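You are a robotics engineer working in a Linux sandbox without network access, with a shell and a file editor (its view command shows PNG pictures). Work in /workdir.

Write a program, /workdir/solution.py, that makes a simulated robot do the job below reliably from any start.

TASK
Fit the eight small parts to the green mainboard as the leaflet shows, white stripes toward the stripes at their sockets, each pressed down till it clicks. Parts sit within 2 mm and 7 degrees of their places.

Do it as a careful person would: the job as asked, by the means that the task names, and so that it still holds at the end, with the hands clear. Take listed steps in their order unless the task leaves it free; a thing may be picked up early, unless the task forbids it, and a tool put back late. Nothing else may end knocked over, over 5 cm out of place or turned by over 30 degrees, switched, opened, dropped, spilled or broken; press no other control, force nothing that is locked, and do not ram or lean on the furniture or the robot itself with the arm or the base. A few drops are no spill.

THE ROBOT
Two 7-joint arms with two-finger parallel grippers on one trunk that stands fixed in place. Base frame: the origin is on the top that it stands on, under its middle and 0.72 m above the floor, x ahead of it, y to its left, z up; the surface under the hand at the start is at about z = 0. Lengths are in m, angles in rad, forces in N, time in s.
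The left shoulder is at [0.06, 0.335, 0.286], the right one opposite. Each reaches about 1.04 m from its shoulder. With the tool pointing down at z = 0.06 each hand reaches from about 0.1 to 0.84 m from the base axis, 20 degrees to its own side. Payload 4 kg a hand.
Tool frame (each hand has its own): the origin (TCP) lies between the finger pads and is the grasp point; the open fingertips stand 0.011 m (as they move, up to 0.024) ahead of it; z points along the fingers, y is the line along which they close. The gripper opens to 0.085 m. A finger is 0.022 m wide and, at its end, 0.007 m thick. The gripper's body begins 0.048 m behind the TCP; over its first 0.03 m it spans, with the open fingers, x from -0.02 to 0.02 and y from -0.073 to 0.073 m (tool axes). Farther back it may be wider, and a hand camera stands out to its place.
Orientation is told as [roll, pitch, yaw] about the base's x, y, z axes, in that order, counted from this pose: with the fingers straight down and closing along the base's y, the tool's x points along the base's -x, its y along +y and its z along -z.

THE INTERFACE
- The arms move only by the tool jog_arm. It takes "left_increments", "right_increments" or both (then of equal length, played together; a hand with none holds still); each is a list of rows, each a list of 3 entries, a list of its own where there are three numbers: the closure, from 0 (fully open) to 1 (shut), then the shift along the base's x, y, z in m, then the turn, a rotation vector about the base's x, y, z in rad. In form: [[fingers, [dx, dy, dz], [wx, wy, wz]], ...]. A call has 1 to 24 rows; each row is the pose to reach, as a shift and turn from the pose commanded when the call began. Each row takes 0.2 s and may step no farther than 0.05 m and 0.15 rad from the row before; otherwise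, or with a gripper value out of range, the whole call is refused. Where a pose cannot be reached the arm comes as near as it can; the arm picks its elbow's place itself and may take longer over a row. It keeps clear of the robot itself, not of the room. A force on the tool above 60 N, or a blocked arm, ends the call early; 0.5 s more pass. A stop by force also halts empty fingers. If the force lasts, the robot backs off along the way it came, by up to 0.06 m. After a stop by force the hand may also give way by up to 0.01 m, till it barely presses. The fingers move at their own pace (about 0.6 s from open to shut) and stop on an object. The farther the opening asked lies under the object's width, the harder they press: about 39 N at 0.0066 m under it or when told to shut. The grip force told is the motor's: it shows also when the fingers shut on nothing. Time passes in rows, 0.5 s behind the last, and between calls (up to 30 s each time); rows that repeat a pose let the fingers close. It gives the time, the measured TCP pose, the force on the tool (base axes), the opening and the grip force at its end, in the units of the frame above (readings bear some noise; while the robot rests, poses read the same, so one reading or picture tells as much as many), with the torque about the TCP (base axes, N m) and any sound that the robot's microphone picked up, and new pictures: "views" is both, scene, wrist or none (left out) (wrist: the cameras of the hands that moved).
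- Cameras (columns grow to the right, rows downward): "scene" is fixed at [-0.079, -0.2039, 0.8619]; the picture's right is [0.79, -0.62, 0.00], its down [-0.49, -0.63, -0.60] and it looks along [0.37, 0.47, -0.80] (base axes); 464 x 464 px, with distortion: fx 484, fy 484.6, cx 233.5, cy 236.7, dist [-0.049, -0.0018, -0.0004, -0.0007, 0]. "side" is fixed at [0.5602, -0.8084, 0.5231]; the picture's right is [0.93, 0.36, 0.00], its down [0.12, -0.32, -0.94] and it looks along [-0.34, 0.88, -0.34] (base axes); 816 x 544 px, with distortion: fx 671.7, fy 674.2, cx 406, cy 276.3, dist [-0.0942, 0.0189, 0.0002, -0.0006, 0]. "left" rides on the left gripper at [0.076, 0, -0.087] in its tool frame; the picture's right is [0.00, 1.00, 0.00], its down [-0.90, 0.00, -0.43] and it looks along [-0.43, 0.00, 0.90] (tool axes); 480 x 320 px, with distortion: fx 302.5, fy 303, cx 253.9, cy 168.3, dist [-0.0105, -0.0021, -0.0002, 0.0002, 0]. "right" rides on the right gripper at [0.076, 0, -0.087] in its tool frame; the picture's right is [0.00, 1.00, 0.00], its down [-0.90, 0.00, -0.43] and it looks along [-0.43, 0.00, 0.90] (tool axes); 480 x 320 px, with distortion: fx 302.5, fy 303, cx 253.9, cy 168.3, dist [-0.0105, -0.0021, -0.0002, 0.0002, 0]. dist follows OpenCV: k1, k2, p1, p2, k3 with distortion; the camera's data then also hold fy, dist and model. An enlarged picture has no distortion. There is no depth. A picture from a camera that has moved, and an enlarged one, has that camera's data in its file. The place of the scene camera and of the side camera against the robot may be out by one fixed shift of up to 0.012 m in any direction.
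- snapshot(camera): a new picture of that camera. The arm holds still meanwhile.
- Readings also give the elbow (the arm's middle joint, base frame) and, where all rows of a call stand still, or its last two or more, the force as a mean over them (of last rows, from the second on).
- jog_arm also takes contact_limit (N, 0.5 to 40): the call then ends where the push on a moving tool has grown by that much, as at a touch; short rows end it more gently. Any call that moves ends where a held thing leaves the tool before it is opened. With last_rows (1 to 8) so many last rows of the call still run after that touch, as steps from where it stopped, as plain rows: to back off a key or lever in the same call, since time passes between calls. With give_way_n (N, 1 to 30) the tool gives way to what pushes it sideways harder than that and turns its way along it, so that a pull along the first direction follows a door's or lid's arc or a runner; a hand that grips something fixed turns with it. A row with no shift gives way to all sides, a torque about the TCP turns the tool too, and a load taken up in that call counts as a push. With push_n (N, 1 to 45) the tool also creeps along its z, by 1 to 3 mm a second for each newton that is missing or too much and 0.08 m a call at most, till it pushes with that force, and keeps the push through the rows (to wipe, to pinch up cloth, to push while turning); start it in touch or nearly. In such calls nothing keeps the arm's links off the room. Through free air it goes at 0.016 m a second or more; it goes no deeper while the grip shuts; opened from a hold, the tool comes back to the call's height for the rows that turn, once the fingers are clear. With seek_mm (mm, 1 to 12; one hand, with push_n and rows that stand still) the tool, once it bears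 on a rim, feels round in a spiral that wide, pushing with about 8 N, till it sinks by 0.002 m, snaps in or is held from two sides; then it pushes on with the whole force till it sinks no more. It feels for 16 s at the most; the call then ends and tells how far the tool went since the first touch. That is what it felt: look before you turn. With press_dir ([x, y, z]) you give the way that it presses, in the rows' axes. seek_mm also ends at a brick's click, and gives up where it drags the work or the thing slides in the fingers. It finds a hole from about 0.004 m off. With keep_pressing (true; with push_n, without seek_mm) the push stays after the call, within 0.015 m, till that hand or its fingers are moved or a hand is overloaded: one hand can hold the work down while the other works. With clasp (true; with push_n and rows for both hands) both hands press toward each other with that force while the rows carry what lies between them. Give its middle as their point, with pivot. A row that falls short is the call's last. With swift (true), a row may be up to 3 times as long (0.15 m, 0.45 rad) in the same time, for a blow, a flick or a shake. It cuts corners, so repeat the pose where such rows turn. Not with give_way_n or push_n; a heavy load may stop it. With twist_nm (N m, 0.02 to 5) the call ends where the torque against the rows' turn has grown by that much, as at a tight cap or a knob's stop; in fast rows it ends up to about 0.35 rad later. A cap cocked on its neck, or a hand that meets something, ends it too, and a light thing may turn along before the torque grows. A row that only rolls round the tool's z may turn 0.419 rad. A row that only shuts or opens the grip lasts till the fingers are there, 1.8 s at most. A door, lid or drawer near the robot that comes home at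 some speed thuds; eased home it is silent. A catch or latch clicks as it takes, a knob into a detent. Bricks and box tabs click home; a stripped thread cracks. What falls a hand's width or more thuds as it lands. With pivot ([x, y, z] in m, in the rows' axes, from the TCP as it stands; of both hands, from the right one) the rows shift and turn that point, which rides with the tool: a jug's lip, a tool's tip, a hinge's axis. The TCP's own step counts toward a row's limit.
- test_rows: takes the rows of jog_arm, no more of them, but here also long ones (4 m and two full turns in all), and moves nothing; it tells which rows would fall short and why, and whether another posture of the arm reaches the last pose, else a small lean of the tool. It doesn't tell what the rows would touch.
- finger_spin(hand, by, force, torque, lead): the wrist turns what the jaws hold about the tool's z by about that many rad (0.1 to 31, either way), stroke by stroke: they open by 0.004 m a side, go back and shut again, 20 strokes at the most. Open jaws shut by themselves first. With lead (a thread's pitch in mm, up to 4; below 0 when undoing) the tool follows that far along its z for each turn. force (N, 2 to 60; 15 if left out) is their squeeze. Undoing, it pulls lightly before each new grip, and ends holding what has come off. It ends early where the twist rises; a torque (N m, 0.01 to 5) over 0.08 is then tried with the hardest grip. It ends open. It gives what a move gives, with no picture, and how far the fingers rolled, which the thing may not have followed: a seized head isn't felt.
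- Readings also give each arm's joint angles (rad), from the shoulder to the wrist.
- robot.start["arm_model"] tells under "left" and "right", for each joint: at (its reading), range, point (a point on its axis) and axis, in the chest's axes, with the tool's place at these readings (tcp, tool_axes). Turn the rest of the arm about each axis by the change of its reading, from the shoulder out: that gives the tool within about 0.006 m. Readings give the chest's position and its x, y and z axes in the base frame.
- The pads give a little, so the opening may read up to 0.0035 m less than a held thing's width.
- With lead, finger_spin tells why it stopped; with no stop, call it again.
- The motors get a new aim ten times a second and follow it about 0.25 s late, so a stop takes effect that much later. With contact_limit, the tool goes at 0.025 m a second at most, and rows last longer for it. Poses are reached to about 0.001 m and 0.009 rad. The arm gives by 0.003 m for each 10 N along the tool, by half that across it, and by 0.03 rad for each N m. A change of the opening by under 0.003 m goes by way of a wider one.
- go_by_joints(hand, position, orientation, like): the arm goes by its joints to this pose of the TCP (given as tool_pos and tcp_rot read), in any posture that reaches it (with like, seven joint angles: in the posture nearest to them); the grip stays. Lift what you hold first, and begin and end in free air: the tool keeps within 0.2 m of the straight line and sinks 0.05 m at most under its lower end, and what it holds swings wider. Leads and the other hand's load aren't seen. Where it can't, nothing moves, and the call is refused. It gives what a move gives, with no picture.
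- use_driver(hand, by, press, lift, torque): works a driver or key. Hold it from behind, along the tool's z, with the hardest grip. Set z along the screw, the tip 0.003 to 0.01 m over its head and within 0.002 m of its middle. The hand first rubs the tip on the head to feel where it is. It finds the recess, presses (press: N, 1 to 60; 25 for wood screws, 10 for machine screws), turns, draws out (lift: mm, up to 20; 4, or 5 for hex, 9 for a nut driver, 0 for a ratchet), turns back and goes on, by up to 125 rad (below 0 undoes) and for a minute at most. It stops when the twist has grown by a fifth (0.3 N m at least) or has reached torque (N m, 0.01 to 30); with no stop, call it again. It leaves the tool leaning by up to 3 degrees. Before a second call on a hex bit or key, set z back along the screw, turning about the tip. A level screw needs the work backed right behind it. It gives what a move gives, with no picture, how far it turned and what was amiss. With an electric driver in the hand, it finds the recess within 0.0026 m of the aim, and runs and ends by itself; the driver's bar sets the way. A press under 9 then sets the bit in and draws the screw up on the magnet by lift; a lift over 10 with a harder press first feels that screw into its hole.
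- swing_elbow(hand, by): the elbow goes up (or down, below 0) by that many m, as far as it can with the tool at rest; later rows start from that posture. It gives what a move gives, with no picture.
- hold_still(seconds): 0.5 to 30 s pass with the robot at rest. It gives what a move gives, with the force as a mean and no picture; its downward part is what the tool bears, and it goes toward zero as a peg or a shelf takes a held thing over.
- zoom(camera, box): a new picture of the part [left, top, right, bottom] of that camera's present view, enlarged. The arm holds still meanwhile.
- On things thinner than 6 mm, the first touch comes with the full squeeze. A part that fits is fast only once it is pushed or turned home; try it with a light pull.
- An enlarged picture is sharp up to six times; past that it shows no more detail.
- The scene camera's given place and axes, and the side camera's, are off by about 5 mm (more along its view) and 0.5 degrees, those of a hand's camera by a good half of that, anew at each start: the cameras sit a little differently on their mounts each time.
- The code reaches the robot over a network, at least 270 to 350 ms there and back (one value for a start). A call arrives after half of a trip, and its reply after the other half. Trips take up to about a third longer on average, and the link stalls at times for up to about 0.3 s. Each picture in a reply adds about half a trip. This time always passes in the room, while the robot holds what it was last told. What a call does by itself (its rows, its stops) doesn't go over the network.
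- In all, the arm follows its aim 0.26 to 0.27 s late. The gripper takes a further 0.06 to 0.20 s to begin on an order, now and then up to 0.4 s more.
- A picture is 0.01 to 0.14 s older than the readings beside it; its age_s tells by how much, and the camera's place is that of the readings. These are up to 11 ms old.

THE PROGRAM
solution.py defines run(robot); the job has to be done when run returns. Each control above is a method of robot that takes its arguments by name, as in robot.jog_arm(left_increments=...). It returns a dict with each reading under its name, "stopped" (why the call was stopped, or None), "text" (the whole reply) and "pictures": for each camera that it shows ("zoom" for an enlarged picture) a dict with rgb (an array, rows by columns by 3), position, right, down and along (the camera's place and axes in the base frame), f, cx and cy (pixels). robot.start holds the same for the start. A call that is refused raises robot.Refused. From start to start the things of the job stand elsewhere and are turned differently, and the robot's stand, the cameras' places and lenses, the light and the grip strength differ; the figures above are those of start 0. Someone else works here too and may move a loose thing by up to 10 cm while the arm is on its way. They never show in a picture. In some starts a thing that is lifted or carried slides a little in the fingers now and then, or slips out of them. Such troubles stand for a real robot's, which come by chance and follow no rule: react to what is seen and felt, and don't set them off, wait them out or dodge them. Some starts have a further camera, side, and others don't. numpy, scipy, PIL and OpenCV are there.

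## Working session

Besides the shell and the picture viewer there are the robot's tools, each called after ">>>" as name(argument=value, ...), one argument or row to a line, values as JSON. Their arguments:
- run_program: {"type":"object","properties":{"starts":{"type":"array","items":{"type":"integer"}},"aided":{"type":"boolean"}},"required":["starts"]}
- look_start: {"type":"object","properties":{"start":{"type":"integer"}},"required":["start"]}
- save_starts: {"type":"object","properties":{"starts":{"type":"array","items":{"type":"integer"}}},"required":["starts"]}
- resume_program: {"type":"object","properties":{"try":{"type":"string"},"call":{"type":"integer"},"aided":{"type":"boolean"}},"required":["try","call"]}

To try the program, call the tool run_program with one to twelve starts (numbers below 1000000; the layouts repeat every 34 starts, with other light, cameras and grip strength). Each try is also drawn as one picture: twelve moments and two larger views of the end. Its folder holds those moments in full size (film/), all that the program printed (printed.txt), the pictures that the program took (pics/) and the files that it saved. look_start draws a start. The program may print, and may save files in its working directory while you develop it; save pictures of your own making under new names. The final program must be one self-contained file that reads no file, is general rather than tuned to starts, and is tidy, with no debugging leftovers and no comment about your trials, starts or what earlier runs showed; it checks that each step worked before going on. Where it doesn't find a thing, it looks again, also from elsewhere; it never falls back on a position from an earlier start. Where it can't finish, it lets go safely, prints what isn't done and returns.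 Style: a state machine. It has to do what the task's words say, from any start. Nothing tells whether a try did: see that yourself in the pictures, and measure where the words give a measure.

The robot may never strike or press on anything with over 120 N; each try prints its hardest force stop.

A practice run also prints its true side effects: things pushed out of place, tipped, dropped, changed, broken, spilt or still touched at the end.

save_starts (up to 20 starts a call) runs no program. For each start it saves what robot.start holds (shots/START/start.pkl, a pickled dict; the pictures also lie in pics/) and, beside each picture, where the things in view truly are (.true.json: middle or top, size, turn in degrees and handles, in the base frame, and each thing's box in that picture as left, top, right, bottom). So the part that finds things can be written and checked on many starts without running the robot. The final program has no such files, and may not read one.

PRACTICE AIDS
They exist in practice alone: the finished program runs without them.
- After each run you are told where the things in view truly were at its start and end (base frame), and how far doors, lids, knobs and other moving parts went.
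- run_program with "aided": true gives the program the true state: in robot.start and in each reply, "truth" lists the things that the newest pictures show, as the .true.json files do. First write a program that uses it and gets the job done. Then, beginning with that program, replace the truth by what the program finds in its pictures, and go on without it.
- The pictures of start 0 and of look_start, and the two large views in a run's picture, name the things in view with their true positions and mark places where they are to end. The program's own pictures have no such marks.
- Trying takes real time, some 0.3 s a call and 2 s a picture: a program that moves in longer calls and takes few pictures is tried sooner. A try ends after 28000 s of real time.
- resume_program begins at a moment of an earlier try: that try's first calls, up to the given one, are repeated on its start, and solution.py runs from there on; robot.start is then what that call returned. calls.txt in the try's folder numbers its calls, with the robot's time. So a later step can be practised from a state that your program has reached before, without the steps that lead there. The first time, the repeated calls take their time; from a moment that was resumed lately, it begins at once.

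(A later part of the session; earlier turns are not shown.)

```bash
cd /workdir; cat src/g_arm.py src/i_rig.py dev/hook.py
```

```text
# ---------------------------------------------------------------- arm model

SHOULDER = {"left": np.array([0.06, 0.33, 0.286]), "right": np.array([0.06, -0.33, 0.286])}
SENSE = {"left": np.array([-1, 1, 1, 1, 1, 1, 1]), "right": np.array([1, 1, -1, 1, -1, 1, -1])}
UPPER_ARM, FOREARM, HAND_LENGTH = 0.4208, 0.3144, 0.3095
JOINT_HIGH = np.array([3.054, 2.199, 3.054, 2.531, 3.054, 2.042, 3.054])
JOINT_LOW = np.array([-3.054, -2.199, -3.054, 0.25, -3.054, -2.042, -3.054])
SWIVELS = np.repeat([0.0, -0.3, 0.3, -0.6, 0.6, -0.95, 0.95], 2)
BRANCHES = np.resize([1, -1], len(SWIVELS))
HALF_TURN = np.diag([-1.0, -1.0, 1.0])
TOOL_DOWN = np.diag([-1.0, 1.0, -1.0])
NOMINAL_MOUNT = pose((0.076, 0, -0.087), turn(-0.4451 * Y) @ turn(math.pi / 2 * Z))
FULL_OPENING = 0.085


def about(axis, angles):
    """Rotation matrices about the x (0), y (1) or z (2) axis for an array of angles."""
    out = np.zeros(np.shape(angles) + (3, 3))
    first, second = (axis + 1) % 3, (axis + 2) % 3
    out[..., axis, axis] = 1
    out[..., first, first] = out[..., second, second] = np.cos(angles)
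    out[..., second, first] = np.sin(angles)
    out[..., first, second] = -out[..., second, first]
    return out


def poses(positions, rotations):
    out = np.zeros(np.broadcast_shapes(positions.shape[:-1], rotations.shape[:-2]) + (4, 4))
    out[..., :3, :3], out[..., :3, 3], out[..., 3, 3] = rotations, positions, 1
    return out


def forward(hand, joints):
    """Elbow, wrist and tool pose for joint angles (..., 7)."""
    q = np.moveaxis(joints * SENSE[hand], -1, 0)
    upper = about(2, q[0]) @ about(1, q[1])
    lower = upper @ about(2, q[2]) @ about(1, q[3])
    tool = lower @ about(2, q[4]) @ about(1, q[5]) @ about(2, q[6]) @ HALF_TURN
    elbow = SHOULDER[hand] + UPPER_ARM * upper[..., 2]
    wrist = elbow + FOREARM * lower[..., 2]
    return elbow, wrist, poses(wrist + HAND_LENGTH * tool[..., 2], tool)


def postures(hand, tools):
    """Joint angles (..., posture, 7) for tool poses, over all elbow swivels and wrist branches."""
    rotation = tools[..., None, :3, :3]
    span = tools[..., None, :3, 3] - HAND_LENGTH * rotation[..., 2] - SHOULDER[hand]
    length = np.linalg.norm(span, axis=-1, keepdims=True)
    along = span / length
    up = unit(Z - along[..., 2:] * along)
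    foot = (length ** 2 + UPPER_ARM ** 2 - FOREARM ** 2) / (2 * length)
    outward = np.cos(SWIVELS)[:, None] * up + np.sin(SWIVELS)[:, None] * np.cross(along, up)
    upper = unit(foot * along + np.sqrt(np.maximum(UPPER_ARM ** 2 - foot ** 2, 0)) * outward)
    lower = unit(span - UPPER_ARM * upper)
    ahead = np.where(np.sum(upper[..., :2] * along[..., :2], axis=-1) < 0, -1, 1)
    q1, q2 = np.arctan2(ahead * upper[..., 1], ahead * upper[..., 0]), ahead * np.arccos(upper[..., 2])
    frame = about(2, q1) @ about(1, q2)
    bent = np.einsum("...ij,...i->...j", frame, lower)
    q3, q4 = np.arctan2(bent[..., 1], bent[..., 0]), np.arccos(np.clip(bent[..., 2], -1, 1))
    rest = np.swapaxes(frame @ about(2, q3) @ about(1, q4), -1, -2) @ rotation @ HALF_TURN
    q5 = np.arctan2(BRANCHES * rest[..., 1, 2], BRANCHES * rest[..., 0, 2])
    q6 = BRANCHES * np.arccos(np.clip(rest[..., 2, 2], -1, 1))
    q7 = np.arctan2(BRANCHES * rest[..., 2, 1], -BRANCHES * rest[..., 2, 0])
    q4 = np.where(length[..., 0] < UPPER_ARM - FOREARM + 0.01, math.pi, q4)
    return np.stack([q1, q2, q3, q4, q5, q6, q7], -1) * SENSE[hand]


def joint_room(joints):
    return np.minimum(JOINT_HIGH - joints, joints - JOINT_LOW).min(-1)


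def tip_reach(opening):
    """How far the fingertips stand ahead of the TCP; they swing forward as they shut."""
    return math.sqrt(0.0575 ** 2 - (opening / 2 - 0.0057) ** 2) - 0.0331


@functools.lru_cache(maxsize=200)
def hand_balls(opening, spread=0.0):
    """Balls (x, y, z, radius) that cover the hand, with a margin that grows away from the tips.

    The fingers are covered from this opening to one that is wider by `spread`.
    """
    balls = [(0, 0, -78, 30), (0, 0, -115, 48), (81, 0, -98, 27), (52, 0, -112, 25), (-48, 0, -120, 34),
             (0, 0, -165, 54), (52, 24, -168, 36), (52, -24, -168, 36), (0, 0, -215, 54), (0, 0, -262, 56)]
    for width in {opening, opening + spread}:
        pad, tip = width / 2 / MM, tip_reach(width) / MM
        for side in (-1, 1):
            balls += [(x, side * (pad + out), tip - 2, 2) for x in (-9, 0, 9) for out in (2, 5)]
            balls += [(x, side * (pad + 6.7), tip - back, 6.7) for x in (-4.5, 4.5) for back in (14, 26)]
            balls += [(0, side * (pad + 14), tip - 46, 21), (0, side * (44 + pad / 4), -68, 25)]
    return np.array(balls) * MM


def load_balls(kind, held):
    """Balls that cover a part held at this pose in the tool frame."""
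    low, high = kind.shape.bounds
    radius = kind.shape.size.min() / 4 + MM
    spans = [np.linspace(a + radius - MM, b - radius + MM, 2 + (b - a > 5 * radius)) for a, b in zip(low, high)]
    centres = apply(held, list(itertools.product(*spans)))
    return np.column_stack([centres, np.full(len(centres), radius)])


def arm_balls(hand, elbow, wrist):
    """Centres (..., n, 3) and radii of balls along the upper arm and the forearm."""
    upper, lower = np.linspace(0.45, 1, 4)[:, None], np.linspace(0.2, 1, 5)[:, None]
    elbow, wrist = elbow[..., None, :], wrist[..., None, :]
    centres = np.concatenate([SHOULDER[hand] + upper * (elbow - SHOULDER[hand]), elbow + lower * (wrist - elbow)], -2)
    return centres, np.array([0.06, 0.06, 0.062, 0.072, 0.062, 0.058, 0.056, 0.056, 0.06])


def carried(tools, balls):
    """Centres (..., n, 3) of balls that ride with the tool."""
    return balls[:, :3] @ np.swapaxes(tools[..., :3, :3], -1, -2) + tools[..., None, :3, 3]


# ---------------------------------------------------------------- clearance


def block(frame, low, high, rounding=0.0):
    """An obstacle: the box from low to high in a frame, grown by `rounding`."""
    low, high = np.array(low, float), np.array(high, float)
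    return inverse(frame @ pose((low + high) / 2)), (high - low) / 2, rounding


def capsule(start, end, radius):
    line = np.subtract(end, start)
    rotation = Rotation.align_vectors([line], [Z])[0].as_matrix()
    return block(pose(start, rotation), (0, 0, 0), (0, 0, np.linalg.norm(line)), radius)


def gap(centres, radii, blocks):
    """Least distance from a set of balls (..., n, 3) to any of the blocks."""
    flat = centres.reshape(-1, 3)
    nearest = np.full(len(flat), 1.0)
    low, high = flat.min(0), flat.max(0)
    middle, reach = (low + high) / 2, np.linalg.norm(high - low) / 2 + 0.15
    for frame, half, rounding in blocks:
        if np.linalg.norm(np.maximum(np.abs(apply(frame, middle)) - half, 0)) < reach + rounding:
            beyond = np.abs(flat @ frame[:3, :3].T + frame[:3, 3]) - half
            outside = np.maximum(beyond, 0)
            distance = np.sqrt(np.einsum("nc,nc->n", outside, outside)) + np.minimum(beyond.max(1), 0)
            nearest = np.minimum(nearest, distance - rounding)
    return (nearest.reshape(centres.shape[:-1]) - radii).min(-1)


def own_gap(hand, elbow, centres, radii):
    """Least distance from the hand's balls to its own upper arm."""
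    line = (elbow - SHOULDER[hand])[..., None, :]
    offset = centres - SHOULDER[hand]
    share = np.clip(np.sum(offset * line, axis=-1, keepdims=True) / UPPER_ARM ** 2, 0, 1)
    return (np.linalg.norm(offset - share * line, axis=-1) - radii - 0.052).min(-1)


def robot_blocks():
    """The table top and the parts of the robot that never move."""
    blocks = [block(pose(), (-3, -3, -1), (3, 3, 0)), capsule((0, 0, 0), (0, 0, 0.045), 0.054),
              block(pose(), (-0.1, -0.03, 0.08), (0.068, 0.03, 0.116), 0.003),
              capsule((0, 0, 0.12), (-0.16, 0, 0.9), 0.03), capsule((-0.1, -0.05, 0.97), (-0.1, 0.05, 0.97), 0.1)]
    for shoulder in SHOULDER.values():
        blocks += [capsule(shoulder * (1, 1, 0), shoulder, 0.048), capsule(shoulder - 0.03 * Z, shoulder, 0.066)]
    return blocks


ROBOT_BLOCKS = robot_blocks()

# The hands stay near the board: behind it, to its left and to its right stand other things.
BEYOND_WORK_SPACE = (((-2, 0.425, 0), (2, 1, 2)), ((-1.5, -2, 0), (-0.455, 0.02, 2)),
                     ((0.3, -0.08, 0), (0.45, 0.1, 0.04)), ((0.44, -0.15, 0), (1, 0.2, 0.14)),
                     ((0.31, 0.215, 0), (1, 0.43, 0.14)), ((0.31, 0.28, 0), (1, 0.43, 0.275)))


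def arm_blocks(hand, joints):
    elbow, wrist, tool = forward(hand, joints)
    return [capsule(SHOULDER[hand], elbow, 0.07), capsule(elbow, wrist, 0.065),
            capsule(wrist, apply(tool, -0.15 * Z), 0.06), block(tool, (-0.06, -0.07, -0.19), (0.09, 0.07, 0.02), 0.01)]


# ---------------------------------------------------------------- the robot

GIVE = 0.00025      # m for each N on the tool


class Setback(Exception):
    """A step did not work."""


def finger_shape(opening):
    """The fingers as the hand's camera sees them; they leave the edges of a held part free."""
    pad, tip = opening / 2 / MM, tip_reach(opening) / MM
    boxes = []
    for side in (-1, 1):
        boxes += [box("hand", 0, side * (pad + 4.5), 22, 7, tip - 40, tip - 0.5),
                  box("hand", 0, side * (pad + 10), 18, 9, tip - 40, tip - 3),
                  box("hand", 0, side * (pad + 22), 36, 42, -70, tip - 34)]
    return Shape(boxes, 100)


class Rig:
    """The robot's controls and cameras in terms of poses."""

    def __init__(self, robot):
        self.robot, self.reading = robot, robot.start
        self.aim = {hand: self.tool(hand) for hand in HANDS}
        self.closure = dict.fromkeys(HANDS, 0.0)
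        self.clicked = False
        self.pictures = dict(robot.start["pictures"])
        self.fixed_cameras = [name for name in ("scene", "side") if name in self.pictures]
        self.mount = dict.fromkeys(HANDS, NOMINAL_MOUNT)
        self.mount.update({name: told_camera(self.pictures[name]) for name in self.fixed_cameras})

    def tool(self, hand):
        rotation = Rotation.from_euler("xyz", self.reading[f"{hand}_tcp_rot"]).as_matrix()
        return pose(self.reading[f"{hand}_tool_pos"], rotation @ TOOL_DOWN)

    def joints(self, hand):
        return np.array(self.reading[f"{hand}_joint angles"], float)

    def opening(self, hand):
        return float(np.clip(self.reading[f"{hand}_gripper_width"], 0, FULL_OPENING))

    def force(self, hand):
        return np.array(self.reading[f"{hand}_wrist_force"], float)

    def command(self, control, hand, target, /, **arguments):
        """Makes a call that moves a hand to the target; returns why it stopped early, or None."""
        try:
            self.reading = control(**arguments)
        except self.robot.Refused as refusal:
            raise Setback(f"a move was refused: {refusal}") from refusal
        stopped = self.reading["stopped"]
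        self.clicked |= any(word in str(self.reading.get("heard")) for word in ("snap", "click"))
        distance, angle = apart(self.tool(hand), target)
        self.aim[hand] = self.tool(hand) if stopped or distance > 0.006 or angle > 0.06 else target
        return stopped

    def jog(self, hand, waypoints, pace=0.02, **options):
        """Moves along straight lines through the poses, by at most `pace` a row."""
        origin = last = self.aim[hand]
        rows = []
        for target in waypoints:
            step = np.r_[target[:3, 3] - last[:3, 3], turn_vector(target @ inverse(last))]
            count = math.ceil(max(np.linalg.norm(step[:3]) / pace, np.linalg.norm(step[3:]) / 0.1, 1))
            count = min(count, 24 // len(waypoints))
            for share in np.arange(1, count + 1) / count:
                frame = nudged(last, share * step, last[:3, 3])
                rows.append([self.closure[hand], (frame[:3, 3] - origin[:3, 3]).tolist(),
                             turn_vector(frame @ inverse(origin)).tolist()])
            last = target
        return self.command(self.robot.jog_arm, hand, last, **{f"{hand}_increments": rows}, **options)

    def set_opening(self, hand, opening):
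        self.closure[hand] = float(np.clip(1 - opening / FULL_OPENING, 0, 1))
        self.jog(hand, [self.aim[hand]] * 3)

    def settle(self, hand, target, tolerance):
        """Corrects what is left between the measured pose and the target."""
        for gain in (0.8, 0.6, 0.5):
            tool = self.tool(hand)
            distance, angle = apart(tool, target)
            if distance < tolerance and angle < 0.02:
                return
            step = gain * np.r_[target[:3, 3] - tool[:3, 3], turn_vector(target @ inverse(tool))]
            if self.jog(hand, [nudged(self.aim[hand], step, self.aim[hand][:3, 3])], contact_limit=6):
                return

    def press_down(self, hand, force, seek_mm):
        """Feels for a hole, presses into it and takes the push off again."""
        self.clicked = False
        self.jog(hand, [self.aim[hand]] * 3, push_n=force, seek_mm=seek_mm, press_dir=[0, 0, -1])
        if not self.reading["stopped"]:
            self.aim[hand] = shifted(self.tool(hand), -GIVE * self.force(hand))
            self.jog(hand, [self.tool(hand)])

    def follow(self, hand, path):
        """Goes by the joints through the postures, in steps that keep the tool near its line."""
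        for goal in path:
            start = self.joints(hand)
            count = math.ceil(max(swing(start, goal) / 1.1, abs(goal[6] - start[6]) / 2.8, 1))
            for joints in np.linspace(start, goal, count + 1)[1:]:
                tool = forward(hand, joints)[2]
                angles = Rotation.from_matrix(tool[:3, :3] @ TOOL_DOWN).as_euler("xyz")
                stopped = self.command(self.robot.go_by_joints, hand, tool, hand=hand, position=tool[:3, 3].tolist(),
                                       orientation=angles.tolist(), like=joints.tolist())
                if stopped:
                    raise Setback(f"a move was stopped: {stopped}")

    def view(self, camera, picture=None):
        """A picture of the camera as it stands now; by default its last whole one."""
        picture = picture or self.pictures[camera]
        if camera not in HANDS:
            return View(picture, self.mount[camera])
        tool = self.tool(camera)
        return View(picture, tool @ self.mount[camera], [(finger_shape(self.opening(camera)), tool)])

    def snapshot(self, camera):
        self.pictures[camera] = self.robot.snapshot(camera=camera)["pictures"][camera]
        return self.view(camera)

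    def zoom(self, camera, point, radius):
        """An enlarged picture that shows at least this radius about a point."""
        whole = self.view(camera)
        share = np.clip(2 * radius / whole.pixel_size(point) / whole.size.min(), 1 / 6, 1)
        half = share * whole.size / 2
        centre = np.clip(whole.project(point), half, whole.size - half)
        frame = np.rint(np.r_[centre - half, centre + half]).astype(int).tolist()
        return self.view(camera, self.robot.zoom(camera=camera, box=frame)["pictures"]["zoom"])




# ======== development hooks (not part of the final program)
import pickle as _pickle, time as _time, traceback as _tb
np.set_printoptions(precision=4, suppress=True, linewidth=200)
_LOG = []
def _fmt(F):
    return f"{(F[:3,3]*1000).round(1)} yaw {math.degrees(math.atan2(F[1,0],F[0,0])):.1f} tilt {math.degrees(math.acos(np.clip(F[2,2],-1,1))):.1f}"
def _keep(tag, view, **kw):
    _LOG.append(dict(tag=tag, pic=view.pic, frame=view.frame, hand=view.hand, **kw)); return len(_LOG)-1
_vi = View.__init__
def _view_init(self, picture, frame=None, cover=()):
    _vi(self, picture, frame, cover); self.pic = picture; self.hand = [(s.low[0,1], f) for s, f in cover]
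View.__init__ = _view_init
def _wrap(name, show):
    f = globals()[name]
    def w(*a, **k):
        t = _time.process_time(); r = f(*a, **k); print(f"    {name} [{_time.process_time()-t:.1f}s]", show(r, *a, **k)); return r
    globals()[name] = w
_wrap('locate_part', lambda r, v, kind, place, grounds, o: f"#{_keep('part', v, kind=kind.name, place=place, grounds=grounds, fit=r[0])} {kind.name} at {(place*1000).round()} {grounds} -> c {(apply(r[0], kind.shape.centre)*1000).round(1) if r[0] is not None else None} {_fmt(r[0])[-24:] if r[0] is not None else ''} a {r[1]:.2f}")
_wrap('locate_held', lambda r, v, kind, tool, held, o: f"#{_keep('held', v, kind=kind.name, tool=tool, prior=held, fit=tool@r[0])} d {((apply(r[0],kind.shape.centre)-apply(held,kind.shape.centre))*1000).round(2)} rot {(turn_vector(r[0]@inverse(held))).round(3)} a {r[1]:.2f} | c {(apply(tool@r[0],kind.shape.centre)*1000).round(1)} {_fmt(tool@r[0])[-22:]} prior c {(apply(tool@held,kind.shape.centre)*1000).round(1)}")
_wrap('refit_board', lambda r, v, *a: f"#{_keep('board', v, fit=r[0])} {_fmt(r[0])} a {r[1]:.2f}")
_wrap('locate_board', lambda r, v: f"{_fmt(r[0]) if r[0] is not None else None} a {r[1]:.2f}")
_wrap('locate_leaflet', lambda r, vs, b: f"{(apply(r[0], LEAFLET.centre)*1000).round() if r[0] is not None else None} {_fmt(r[0]) if r[0] is not None else None} a {r[1]:.2f}")
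_wrap('spots', lambda r, v, b, bodies, sc: f"#{_keep('spots', v, board=b, leaflet=sc[0][1])} {len(r)}")
_wrap('calibrate_mount', lambda r, s, b: f"mount {((inverse(NOMINAL_MOUNT)@r[0])[:3,3]*1000).round(1)} {(turn_vector(inverse(NOMINAL_MOUNT)@r[0])*1000).round(1)} board {_fmt(r[1])} scatter {r[2]:.1f}")
def _plan(m, *a):
    if m is None: return None
    ti = lambda F: round(math.degrees(math.acos(np.clip(-(F@m.grip.tool)[2,2],-1,1))))
    return f"{m.part.kind.name} {m.hand} socket {m.socket} cost {m.cost:.1f} {m.grip.family} tilt {ti(m.part.frame)}/{ti(m.goal)} tip {(apply(m.grip.tool, tip_reach(m.grip.width)*Z)*1000).round(1)} goal {_fmt(m.goal)}"
_wrap('plan_transfer', _plan)
_cmd = Rig.command
def _command(self, control, hand, target, /, **k):
    s = _cmd(self, control, hand, target, **k); r = self.reading; self.calls = getattr(self, 'calls', 0) + 1
    o = {a: b for a, b in k.items() if a in ('contact_limit', 'push_n', 'seek_mm')}
    err = (self.tool(hand)[:3,3]-target[:3,3])*1000
    if s or 'push_n' in k or r.get('heard') or np.linalg.norm(err) > 2.5 or _VERBOSE or ('like' in k and np.abs(self.joints(hand)-k['like']).max() > 0.15):
        print(f"      t{r['clock']} {'joints' if 'like' in k else 'jog'} {o} err {err.round(1)} rot {apart(self.tool(hand),target)[1]:.3f} F {r[hand+'_wrist_force']} w {r[hand+'_gripper_width']} {r.get('heard') or ''} {r.get(f'the {hand} tool went since the first touch') or ''} {(s or '')[:90]}", (self.joints(hand)-k['like']).round(2) if 'like' in k else '')
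    return s
Rig.command = _command
_VERBOSE = _TRUTH = False
def _state(name):
    f = getattr(Job, name)
    def w(self):
        print(f"{name.upper()} t{self.rig.reading['clock']} cpu{_time.process_time():.0f}"); return f(self)
    setattr(Job, name, w)
for _s in State:
    if _s is not State.DONE: _state(_s.name.lower())
_is = Job.is_seated
def _is_seated(self, socket):
    global fit_edges
    f = fit_edges
    def w(views, shape, frame, *a, **k):
        r = f(views, shape, frame, *a, **k); D = inverse(frame)@r[0]
        print(f"    seated? #{_keep('seated', views[0], kind=SOCKETS[socket][0].name, fit=r[0], seat=frame)} {(D[:3,3]*1000).round(1)} {turn_vector(D).round(3)} a {r[1]:.2f}"); return r
    fit_edges = w
    try: return _is(self, socket)
    finally: fit_edges = f
Job.is_seated = _is_seated
class _Spy:
    def __init__(self, robot): self._r = robot
    def __getattr__(self, n): return getattr(self._r, n)
    def zoom(self, **k):
        r = self._r.zoom(**k)
        T = [t for t in r.get('truth') or [] if any(w in t['name'] for w in ('module', 'relay', 'fuse', 'connector'))]
        p = r['pictures']['zoom']; ray = np.array(p['along'])+np.array(p['right'])*(240-p['cx'])/p['f']+np.array(p['down'])*(160-p['cy'])/p['f']
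        if k['camera'] in HANDS and _TRUTH:
            q = self._r.hold_still(seconds=0.5) if not T else r
            T = [t for t in q.get('truth') or [] if any(w in t['name'] for w in ('module', 'relay', 'fuse', 'connector'))]
            T.sort(key=lambda t: -unit(np.array(t['centre'])-p['position'])@ray)
            if T: print('      truth', [(t['name'][:9], t['centre'], t['yaw'], t['tilt']) for t in T[:1]])
        return r
def run(robot):
    job = Job(_Spy(robot))
    try: job.run()
    except Exception: print(_tb.format_exc())
    _pickle.dump(dict(log=_LOG, board=job.bench.board, mount=job.rig.mount, leaflet=job.bench.leaflet), open('log.pkl', 'wb'))
```

```bash
cd /workdir; cat src/h_plan.py
```

```text
# ---------------------------------------------------------------- grips

PAD_HALF, PAD_CORNER = 11 * MM, 2 * MM
CELL = 0.7 * MM
MOST_TILT = math.radians(62)
ROOMY, TIGHT = 9 * MM, 4 * MM   # how much wider than the part the fingers open
RISE = 0.012                    # a part first goes straight up by this much


@dataclasses.dataclass
class Grip:
    tool: np.ndarray    # the tool's pose in the part's frame
    width: float
    spare: float = TIGHT
    flaw: float = 0.0
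    family: tuple = ()  # grips of one family differ only in where the pads lie


@functools.cache
def side_view(kind, axis):
    """Cells that the part covers when seen along an axis, and its extent along that axis in each."""
    shape, plane = kind.shape, [other for other in range(3) if other != axis]
    lines = [np.arange(low + CELL / 2, high, CELL) for low, high in shape.bounds[:, plane].T]
    cells = np.stack(np.meshgrid(*lines), -1).reshape(-1, 1, 2)
    inside = np.all((cells >= shape.low[:, plane]) & (cells <= shape.high[:, plane]), axis=2)
    covered = inside.any(1)
    points = np.zeros((covered.sum(), 3))
    points[:, plane] = cells[covered, 0]
    return (points, np.where(inside, shape.low[:, axis], np.inf).min(1)[covered],
            np.where(inside, shape.high[:, axis], -np.inf).max(1)[covered])


def grips_for(kind, frame):
    """The ways to pinch a part that lies at this pose, with the fingertips clear of the table."""
    up, grips = frame[2, :3], []
    for axis, degrees in itertools.product(range(3), range(0, 360, 10)):
        closing = np.eye(3)[axis]
        ahead = turn(math.radians(degrees) * closing) @ (X if axis == 2 else -Z)
        if abs(up[axis]) > 0.6 or -up @ ahead < math.cos(MOST_TILT):
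            continue
        side = np.cross(closing, ahead)
        points, low, high = side_view(kind, axis)
        depth, across = points @ ahead, points @ side
        for offset in np.median(across) + np.array([0, -3, 3, -6, 6, -8, 8, -10, 10, -12, 12]) * MM:
            corner = frame[2, 3] + offset * up @ side - (PAD_HALF - PAD_CORNER) * abs(up @ side)
            deepest = PAD_CORNER + (corner - PAD_CORNER - 0.9 * MM) / -(up @ ahead)
            for tip in np.unique(np.minimum(deepest, depth.min() + np.array([6, 8.5, 11, 14, 17, 21]) * MM)):
                outside = np.hypot(np.maximum(np.abs(across - offset) - PAD_HALF + PAD_CORNER, 0),
                                   np.maximum(depth - tip + PAD_CORNER, 0)) - PAD_CORNER
                near = outside < 1.2 * MM
                if not near.any():
                    continue
                first, last = low[near].min(), high[near].max()
                held = (outside < 0) & (low < first + 0.4 * MM) & (high > last - 0.4 * MM)
                area = held.sum() * (CELL / MM) ** 2
                if area < (1.5 if axis == 2 else 10):
                    continue
                lever = abs(across[held].mean() - offset) + np.linalg.norm(points[held, :2].mean(0))
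                flaw = -0.6 * math.log(min(area / 130, 1)) + 0.03 * lever / MM + (0, 0.1, 1)[axis]
                origin = (tip - tip_reach(last - first)) * ahead + offset * side + (first + last) / 2 * closing
                grips += [Grip(pose(origin, np.column_stack([flip * side, flip * closing, ahead])),
                               round(last - first, 4), ROOMY, flaw, (axis, degrees, flip)) for flip in (1, -1)]
    return grips


def stand_off(tool):
    """Where the hand waits before and after it grips or releases at this tool pose."""
    return shifted(tool, (RISE + 0.025) * Z - 0.04 * tool[:3, 2])


# ---------------------------------------------------------------- the bench


@dataclasses.dataclass(eq=False)
class Part:
    kind: Kind
    frame: np.ndarray
    agreement: float = 0.0

    @property
    def centre(self):
        return apply(self.frame, self.kind.shape.centre)


class Bench:
    """What is known to stand where."""

    def __init__(self):
        self.board = self.leaflet = None
        self.loose, self.seated, self.parking = [], set(), {}

    def seat(self, socket):
        kind, _, x, y, _, _, top = SOCKETS[socket]
        return self.board @ pose((x * MM, y * MM, top * MM - kind.plug))

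    def seats(self, socket):
        seat = self.seat(socket)
        return [seat, seat @ pose(rotation=HALF_TURN)] if SOCKETS[socket][0].symmetric else [seat]

    def fitted_bodies(self, without=None):
        return [(SOCKETS[socket][0].rough, self.seat(socket)) for socket in self.seated - {without}]

    def bodies(self):
        """The board and the parts in it, as a camera sees them."""
        return [(BOARD, self.board), (BASE_PLATE, self.board)] + self.fitted_bodies()

    def grounds(self, place, kind):
        """The heights at which a part seen at this place may rest."""
        outside = np.abs(apply(inverse(self.board), place)[:2])
        heights = [0.0] * bool(np.any(outside > BOARD.size[:2] / 2))
        if np.all(outside < BASE_PLATE.size[:2] / 2 + 0.003):
            heights += [PCB_TOP * MM, 0.026] if not heights else [BASE_PLATE.bounds[1, 2]]
        return heights

    def standing_blocks(self):
        """The tall things that stand still. The work space ends a fixed way from the board."""
        blocks = list(ROBOT_BLOCKS)
        if self.board is not None:
            blocks += [block(self.board, *limits) for limits in BEYOND_WORK_SPACE]
        if self.leaflet is not None:
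            blocks.append(block(self.leaflet, (-0.21, 0, -0.17), (0.21, 0.297, 0), 0.008))
        return blocks

    def tall_blocks(self, hand):
        """What the whole arm has to mind while the other one is parked."""
        return self.standing_blocks() + arm_blocks(other_hand(hand), self.parking[other_hand(hand)])

    def low_blocks(self, without=None):
        """What only the hand comes near: the board, its fittings and the parts."""
        play = np.array([0.6, 0.6, 0]) * MM
        blocks = [block(self.board, (-0.103, -0.065, 0), (0.103, 0.065, 0.011)),
                  block(self.board, (-0.086, -0.056, 0), (0.086, 0.056, PCB_TOP * MM + 0.0012)),
                  block(self.board, (-0.043, 0.04, 0), (0.043, 0.049, 0.028))]
        for socket, (kind, _, x, y, width, depth, top) in enumerate(SOCKETS):
            half = np.array([width, depth, 0]) / 2 * MM + play
            blocks.append(block(self.board @ pose((x * MM, y * MM, 0)), -half, half + top * MM * Z))
            if socket in self.seated:
                blocks.append(block(self.seat(socket), *(kind.shape.bounds + [-play, play])))
        return blocks + [block(part.frame, *part.kind.shape.bounds, 1.5 * MM)
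                         for part in self.loose if part is not without]


# ---------------------------------------------------------------- postures and routes

CLUTTER = block(pose(), (-3, -3, -1), (3, 3, 0.035))


def clearance(hand, joints, balls, tall, low=()):
    """Least distance from the arm, the hand and its load to the obstacles and to the arm itself."""
    elbow, wrist, tool = forward(hand, joints)
    centres = carried(tool, balls)
    return np.minimum.reduce([gap(*arm_balls(hand, elbow, wrist), tall), gap(centres, balls[:, 3], tall + list(low)),
                              own_gap(hand, elbow, centres, balls[:, 3])])


def arm_costs(hand, tools, tall):
    """Cost and final joints (move, posture) of straight moves given by their poses (move, pose)."""
    joints, balls = postures(hand, tools), hand_balls(0.03)
    room = joint_room(joints).min(1)
    leap = np.abs(np.diff(joints, axis=1)).max(axis=(1, 3), initial=0)
    cost = np.full(room.shape, np.inf)
    move, posture = np.nonzero((room > 0.07) & (leap < 0.7))
    if len(move):
        chosen = joints[move, :, posture]
        elbow, wrist, tool = forward(hand, chosen)
        space = np.minimum(gap(*arm_balls(hand, elbow, wrist), tall),
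                           own_gap(hand, elbow, carried(tool, balls), balls[:, 3])).min(1)
        straight_wrist = np.abs(chosen[..., 5]).min(1)
        cost[move, posture] = np.where(space > 0.004, 0.4 * np.abs(SWIVELS[posture])
                                       + 4 * np.maximum(0.3 - room[move, posture], 0)
                                       + 4 * np.maximum(0.3 - straight_wrist, 0)
                                       + 20 * np.maximum(0.04 - space, 0), np.inf)
    return cost, joints[:, -1]


def swing(first, second):
    """How far apart two postures are; the roll of the hand counts little."""
    return np.linalg.norm((first - second) * (1, 1, 0.8, 0.8, 0.5, 0.6, 0.25), axis=-1)


def parking_posture(hand, blocks, board, joints):
    """A posture with the hand held high on its own side, as far from the board as there is room."""
    side = np.sign(SHOULDER[hand][1])
    options = np.array([np.array([side * heading, lean, 0, bend, 0, 1.7, 0]) * SENSE[hand]
                        for heading in np.arange(0, 1.9, 0.15) for lean in (0, -0.25) for bend in (1.0, 1.3)])
    options[:, 6] = np.clip(joints[6], -2.6, 2.6)
    space = clearance(hand, options, hand_balls(FULL_OPENING), blocks)
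    away = np.linalg.norm(forward(hand, options)[2][:, :3, 3] - board[:3, 3], axis=1)
    return options[np.argmax(10 * np.minimum(space, 0.07) + away)]


def route(hand, start, goal, balls, tall, low):
    """Postures that lead from start to goal with room to spare, or None (a lazy road map)."""
    low = low + [CLUTTER]
    random = np.random.default_rng(0)
    ends = np.array([start, goal])
    end_space = clearance(hand, ends, balls, tall, low)

    def free(first, second):
        path = np.linspace(first, second, int(np.abs(second - first).max() / 0.04) + 3)
        from_ends = np.abs(path[:, None] - ends).max(-1)
        margin = np.minimum((end_space - 0.003 + 0.04 * from_ends).min(1), 0.015)
        return np.all(clearance(hand, path, balls, tall, low) > margin)

    if free(start, goal):
        return [goal]
    for spread in (0.25, 0.5, 0.9):
        shares = np.clip(random.uniform(-0.3, 1.3, (500, 1)), 0, 1)
        nodes = start + shares * (goal - start) + random.normal(0, spread, (500, 7)) * random.uniform(0.3, 1, (500, 1))
        nodes = nodes[(joint_room(nodes) > 0.1) & (clearance(hand, nodes, balls, tall, low) > 0.02)]
        nodes = np.vstack([ends, nodes[:200]])
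        lengths, checked = swing(nodes[:, None], nodes) + 0.25, set()
        while len(checked) < 700:
            before = dijkstra(lengths, indices=1, return_predecessors=True)[1]
            if before[0] < 0:
                break
            chain = [0]
            while chain[-1] != 1:
                chain.append(before[chain[-1]])
            for edge in zip(chain, chain[1:]):
                if edge not in checked:
                    checked.add(edge)
                    if not free(*nodes[list(edge)]):
                        lengths[edge] = lengths[edge[::-1]] = 0
                        break
            else:
                return list(nodes[chain[1:]])
    return None


def sight_is_clear(eyes, targets, blocks):
    """Whether the lines from the eyes to the targets pass all blocks but the table."""
    eyes, targets = np.broadcast_arrays(eyes, targets)
    return gap(np.moveaxis(np.linspace(eyes, targets, 60), 0, -2), 0, blocks[1:]) > 0.004


def viewpoints(hand, target, distances, tall):
    """Costs and postures from which the hand's camera looks at a target."""
    tools = []
    for distance, yaw, pitch, roll in itertools.product(distances, np.radians(np.arange(0, 360, 30)),
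                                                        (0, 0.35, -0.3, 0.7), (0, -0.35, 0.35)):
        rotation = turn(yaw * Z) @ TOOL_DOWN @ turn(pitch * Y) @ turn(roll * X)
        tools.append(pose(target - rotation @ apply(NOMINAL_MOUNT, distance * unit(Z - 0.1 * Y)), rotation))
    tools, balls = np.array(tools), hand_balls(FULL_OPENING)
    eyes = (tools @ NOMINAL_MOUNT)[:, :3, 3]
    steepness = unit(eyes - target)[:, 2]
    usable = (gap(carried(tools, balls), balls[:, 3], tall + [CLUTTER]) > 0.025) & (steepness > 0.7)
    usable &= sight_is_clear(eyes, target, tall)
    if not usable.any():
        return np.zeros(0), np.zeros((0, 7))
    cost, joints = arm_costs(hand, tools[usable, None], tall)
    cost += 3 * (1 - steepness[usable, None])
    return cost[np.isfinite(cost)], joints[np.isfinite(cost)]


# ---------------------------------------------------------------- plans for moving a part

STAGING_COST, OTHER_HAND_COST, EASY = 2.0, 0.7, 5.5


@dataclasses.dataclass
class Transfer:
    cost: float
    part: Part
    hand: str
    grip: Grip
    goal: np.ndarray    # where the part is to go
    socket: int         # None if it is only to be set down
    joints: np.ndarray  # the posture at the first stand-off


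def cheapest(transfers):
    return min(filter(None, transfers), key=lambda transfer: transfer.cost, default=None)


def pad_costs(grips, frame, blocks, spare=None):
    """How badly each grip suits a part at this pose, as far as the hand alone goes."""
    tools = frame @ np.reshape([grip.tool for grip in grips], (-1, 4, 4))
    openings = np.reshape([(grip.width, spare or grip.spare) for grip in grips], (-1, 2))
    tilt = np.arccos(np.clip(-tools[:, 2, 2], -1, 1))
    cost = np.full(len(grips), np.inf)
    for opening in np.unique(openings[tilt < MOST_TILT], axis=0):
        rows, balls = np.flatnonzero((openings == opening).all(1) & (tilt < MOST_TILT)), hand_balls(*opening)
        centres = carried(tools[rows], balls)
        space = gap(centres, balls[:, 3], blocks[1:])
        over_table = (centres[..., 2] - balls[:, 3]).min(1)
        cost[rows] = np.where((space > 0) & (over_table > 0.3 * MM),
                              0.25 * np.maximum(3 - space / MM, 0) + 0.8 * tilt[rows], np.inf)
    return cost


def visit_costs(hand, kind, grips, frame, tall, low, spare=None):
    """Cost and stand-off joints (grip, posture) of going to a part's pose and away again."""
    tools = frame @ np.array([grip.tool for grip in grips])
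    away = np.array([stand_off(tool)[:3, 3] - tool[:3, 3] - RISE * Z for tool in tools])
    shifts = np.stack([0 * away, 0 * away + RISE / 2 * Z] + [RISE * Z + share * away for share in (0, 0.2, 0.5, 1)], 1)
    line = poses(tools[:, None, :3, 3] + shifts, tools[:, None, :3, :3])
    cost, joints = arm_costs(hand, line[:, [0, -1]], tall)
    load = load_balls(kind, frame)
    for row in np.flatnonzero(np.isfinite(cost).any(1)):
        balls = hand_balls(grips[row].width, spare or grips[row].spare)
        space = min(gap(carried(line[row], balls), balls[:, 3], tall + low).min(),
                    gap(load[:, :3] + shifts[row, 2:, None], load[:, 3], low).min() + 3 * MM)
        cost[row] += 0 if space > 0 else np.inf
    return cost, joints


class Handling:
    """The ways to take one part from a pose, with the arms as they stand."""

    def __init__(self, bench, part, frame, arms, shunned=()):
        self.bench, self.part, self.frame, self.arms, self.shunned = bench, part, frame, arms, shunned
        self.low = bench.low_blocks(without=part)
        self.blocks = bench.standing_blocks() + self.low
        grips = grips_for(part.kind, frame)
        grips = [grip if np.isfinite(cost) else dataclasses.replace(grip, spare=TIGHT, flaw=grip.flaw + 1)
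                 for grip, cost in zip(grips, pad_costs(grips, frame, self.blocks))]
        costs = pad_costs(grips, frame, self.blocks)
        self.grips = [grip for grip, cost in zip(grips, costs) if np.isfinite(cost)]
        self.costs = costs[np.isfinite(costs)] + [grip.flaw for grip in self.grips]
        self.picks = {}

    def pick_costs(self, hand, rows):
        fresh = [row for row in rows if (hand, row) not in self.picks]
        if fresh:
            results = visit_costs(hand, self.part.kind, [self.grips[row] for row in fresh], self.frame,
                                  self.bench.tall_blocks(hand), self.low)
            self.picks.update(zip([(hand, row) for row in fresh], zip(*results)))
        return map(np.array, zip(*[self.picks[hand, row] for row in rows]))

    def to(self, goal, socket=None, limit=np.inf):
        """The best transfer straight to a goal that costs less than the limit, or None."""
        costs = self.costs + 1.3 * pad_costs(self.grips, goal, self.blocks, TIGHT)
        families = {self.grips[row].family: row for row in np.argsort(-costs) if costs[row] < limit}
        rows, best = np.array(list(families.values()), int), None
        for hand, (joints, surcharge) in self.arms.items() if len(rows) else ():
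            pick, pick_joints = self.pick_costs(hand, rows)
            pick = pick + 0.1 * swing(pick_joints, joints) + costs[rows, None] + surcharge
            pick += [[self.shunned.count((hand, self.grips[row].family))] for row in rows]
            hopeful = np.flatnonzero(pick.min(1) < limit)
            if not len(hopeful):
                continue
            grips, pick, pick_joints = [self.grips[row] for row in rows[hopeful]], pick[hopeful], pick_joints[hopeful]
            put, put_joints = visit_costs(hand, self.part.kind, grips, goal,
                                          self.bench.tall_blocks(hand), self.low, TIGHT)
            total = pick + (put[:, None] + 0.2 * swing(pick_joints[:, :, None], put_joints[:, None])).min(2)
            row, posture = np.unravel_index(total.argmin(), total.shape)
            if total[row, posture] < limit:
                limit = total[row, posture]
                best = Transfer(limit, self.part, hand, grips[row], goal, socket, pick_joints[row, posture])
        return best

    def fitting(self, sockets, limit=np.inf):
        """The best transfer straight into one of the sockets, or None."""
        best = None
        for socket in sockets:
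            for seat in self.bench.seats(socket):
                best = self.to(seat, socket, best.cost if best else limit) or best
        return best

    def staging(self, sockets):
        """The best transfer to a place on the table from which the part is easier to fit, or None."""
        kind, best = self.part.kind, None
        for place in free_places(self.bench, self.part):
            for rest, yaw in itertools.product(better_rests(kind, self.frame), np.radians(np.arange(0, 360, 45))):
                goal = pose(place, self.bench.board[:3, :3] @ turn(yaw * Z)) @ rest
                limit = (best.cost if best else 40) - STAGING_COST
                first = self.to(goal, limit=limit - 0.5)
                if first is None:
                    continue
                second = Handling(self.bench, self.part, goal, self.arms).fitting(sockets[:1], limit - first.cost)
                first.cost += STAGING_COST + (second.cost if second else 20)
                best = cheapest([best, first])
            if best and best.cost < 10:
                break
        return best


def better_rests(kind, frame):
    """The ways to set a part down that bring it no farther from how it is fitted."""
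    if kind.symmetric:
        return [rest for rest in kind.rests if abs(rest[2, 1]) > 0.9]
    return kind.rests[:1] + [rest for rest in kind.rests[1:] if frame[2, 2] + 0.3 < rest[2, 2] < 0.5]


def free_places(bench, part):
    """Roomy places on the table near the board, the handiest first."""
    grid = np.stack(np.meshgrid(np.arange(-0.25, 0.26, 0.025), np.arange(-0.15, 0.16, 0.025), [0.02]), -1)
    places = apply(bench.board, grid.reshape(-1, 3))
    room = gap(places[:, None], 0, bench.low_blocks(without=part))
    tall_room = gap(places[:, None], 0, bench.standing_blocks()[1:])
    span = np.min([np.abs(np.linalg.norm((places - shoulder)[:, :2], axis=1) - 0.45)
                   for shoulder in SHOULDER.values()], axis=0)
    merit = (2 * np.minimum(room, 0.06) + np.minimum(tall_room, 0.16) - 0.5 * span
             - 0.1 * np.linalg.norm(places - part.centre, axis=1))
    chosen = []
    for row in np.argsort(-merit):
        if (room[row] > part.kind.shape.radius + 0.015 and tall_room[row] > 0.06
                and all(np.linalg.norm(places[row] - other) > 0.09 for other in chosen)):
            chosen.append(places[row])
    return [place * (1, 1, 0) for place in chosen[:5]]


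def resting_place(bench, hand, part, grip, joints):
    """A free pose on the table for a part that is held with this grip, and the posture over it."""
    tall, low, options = bench.tall_blocks(hand), bench.low_blocks(), []
    for place, (rank, rest), yaw in itertools.product(free_places(bench, part), enumerate(part.kind.rests),
                                                      np.radians(np.arange(0, 360, 45))):
        goal = pose(place + 1.5 * MM * Z, turn(yaw * Z)) @ rest
        if np.isfinite(pad_costs([grip], goal, tall + low)[0]):
            cost, postures_there = visit_costs(hand, part.kind, [grip], goal, tall, low)
            cost = cost[0] + 0.3 * swing(postures_there[0], joints) + 2 * (rank > 0)
            options.append((cost.min(), shifted(goal, -1.5 * MM * Z), postures_there[0, cost.argmin()]))
    cost, goal, posture = min(options, key=lambda option: option[0], default=(np.inf, None, None))
    return (goal, posture) if np.isfinite(cost) else None


def plan_transfer(bench, parts, sockets, arms, shunned=()):
    """The next transfer: into a socket if that is easy enough, else to a better place."""
    handlings = [Handling(bench, part, part.frame, arms, shunned) for part in parts]
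    best = None
    for handling in handlings:
        best = handling.fitting(sockets, best.cost if best else np.inf) or best
    if best is None or best.cost > EASY:
        best = cheapest([best] + [handling.staging(sockets) for handling in handlings])
    return best
```

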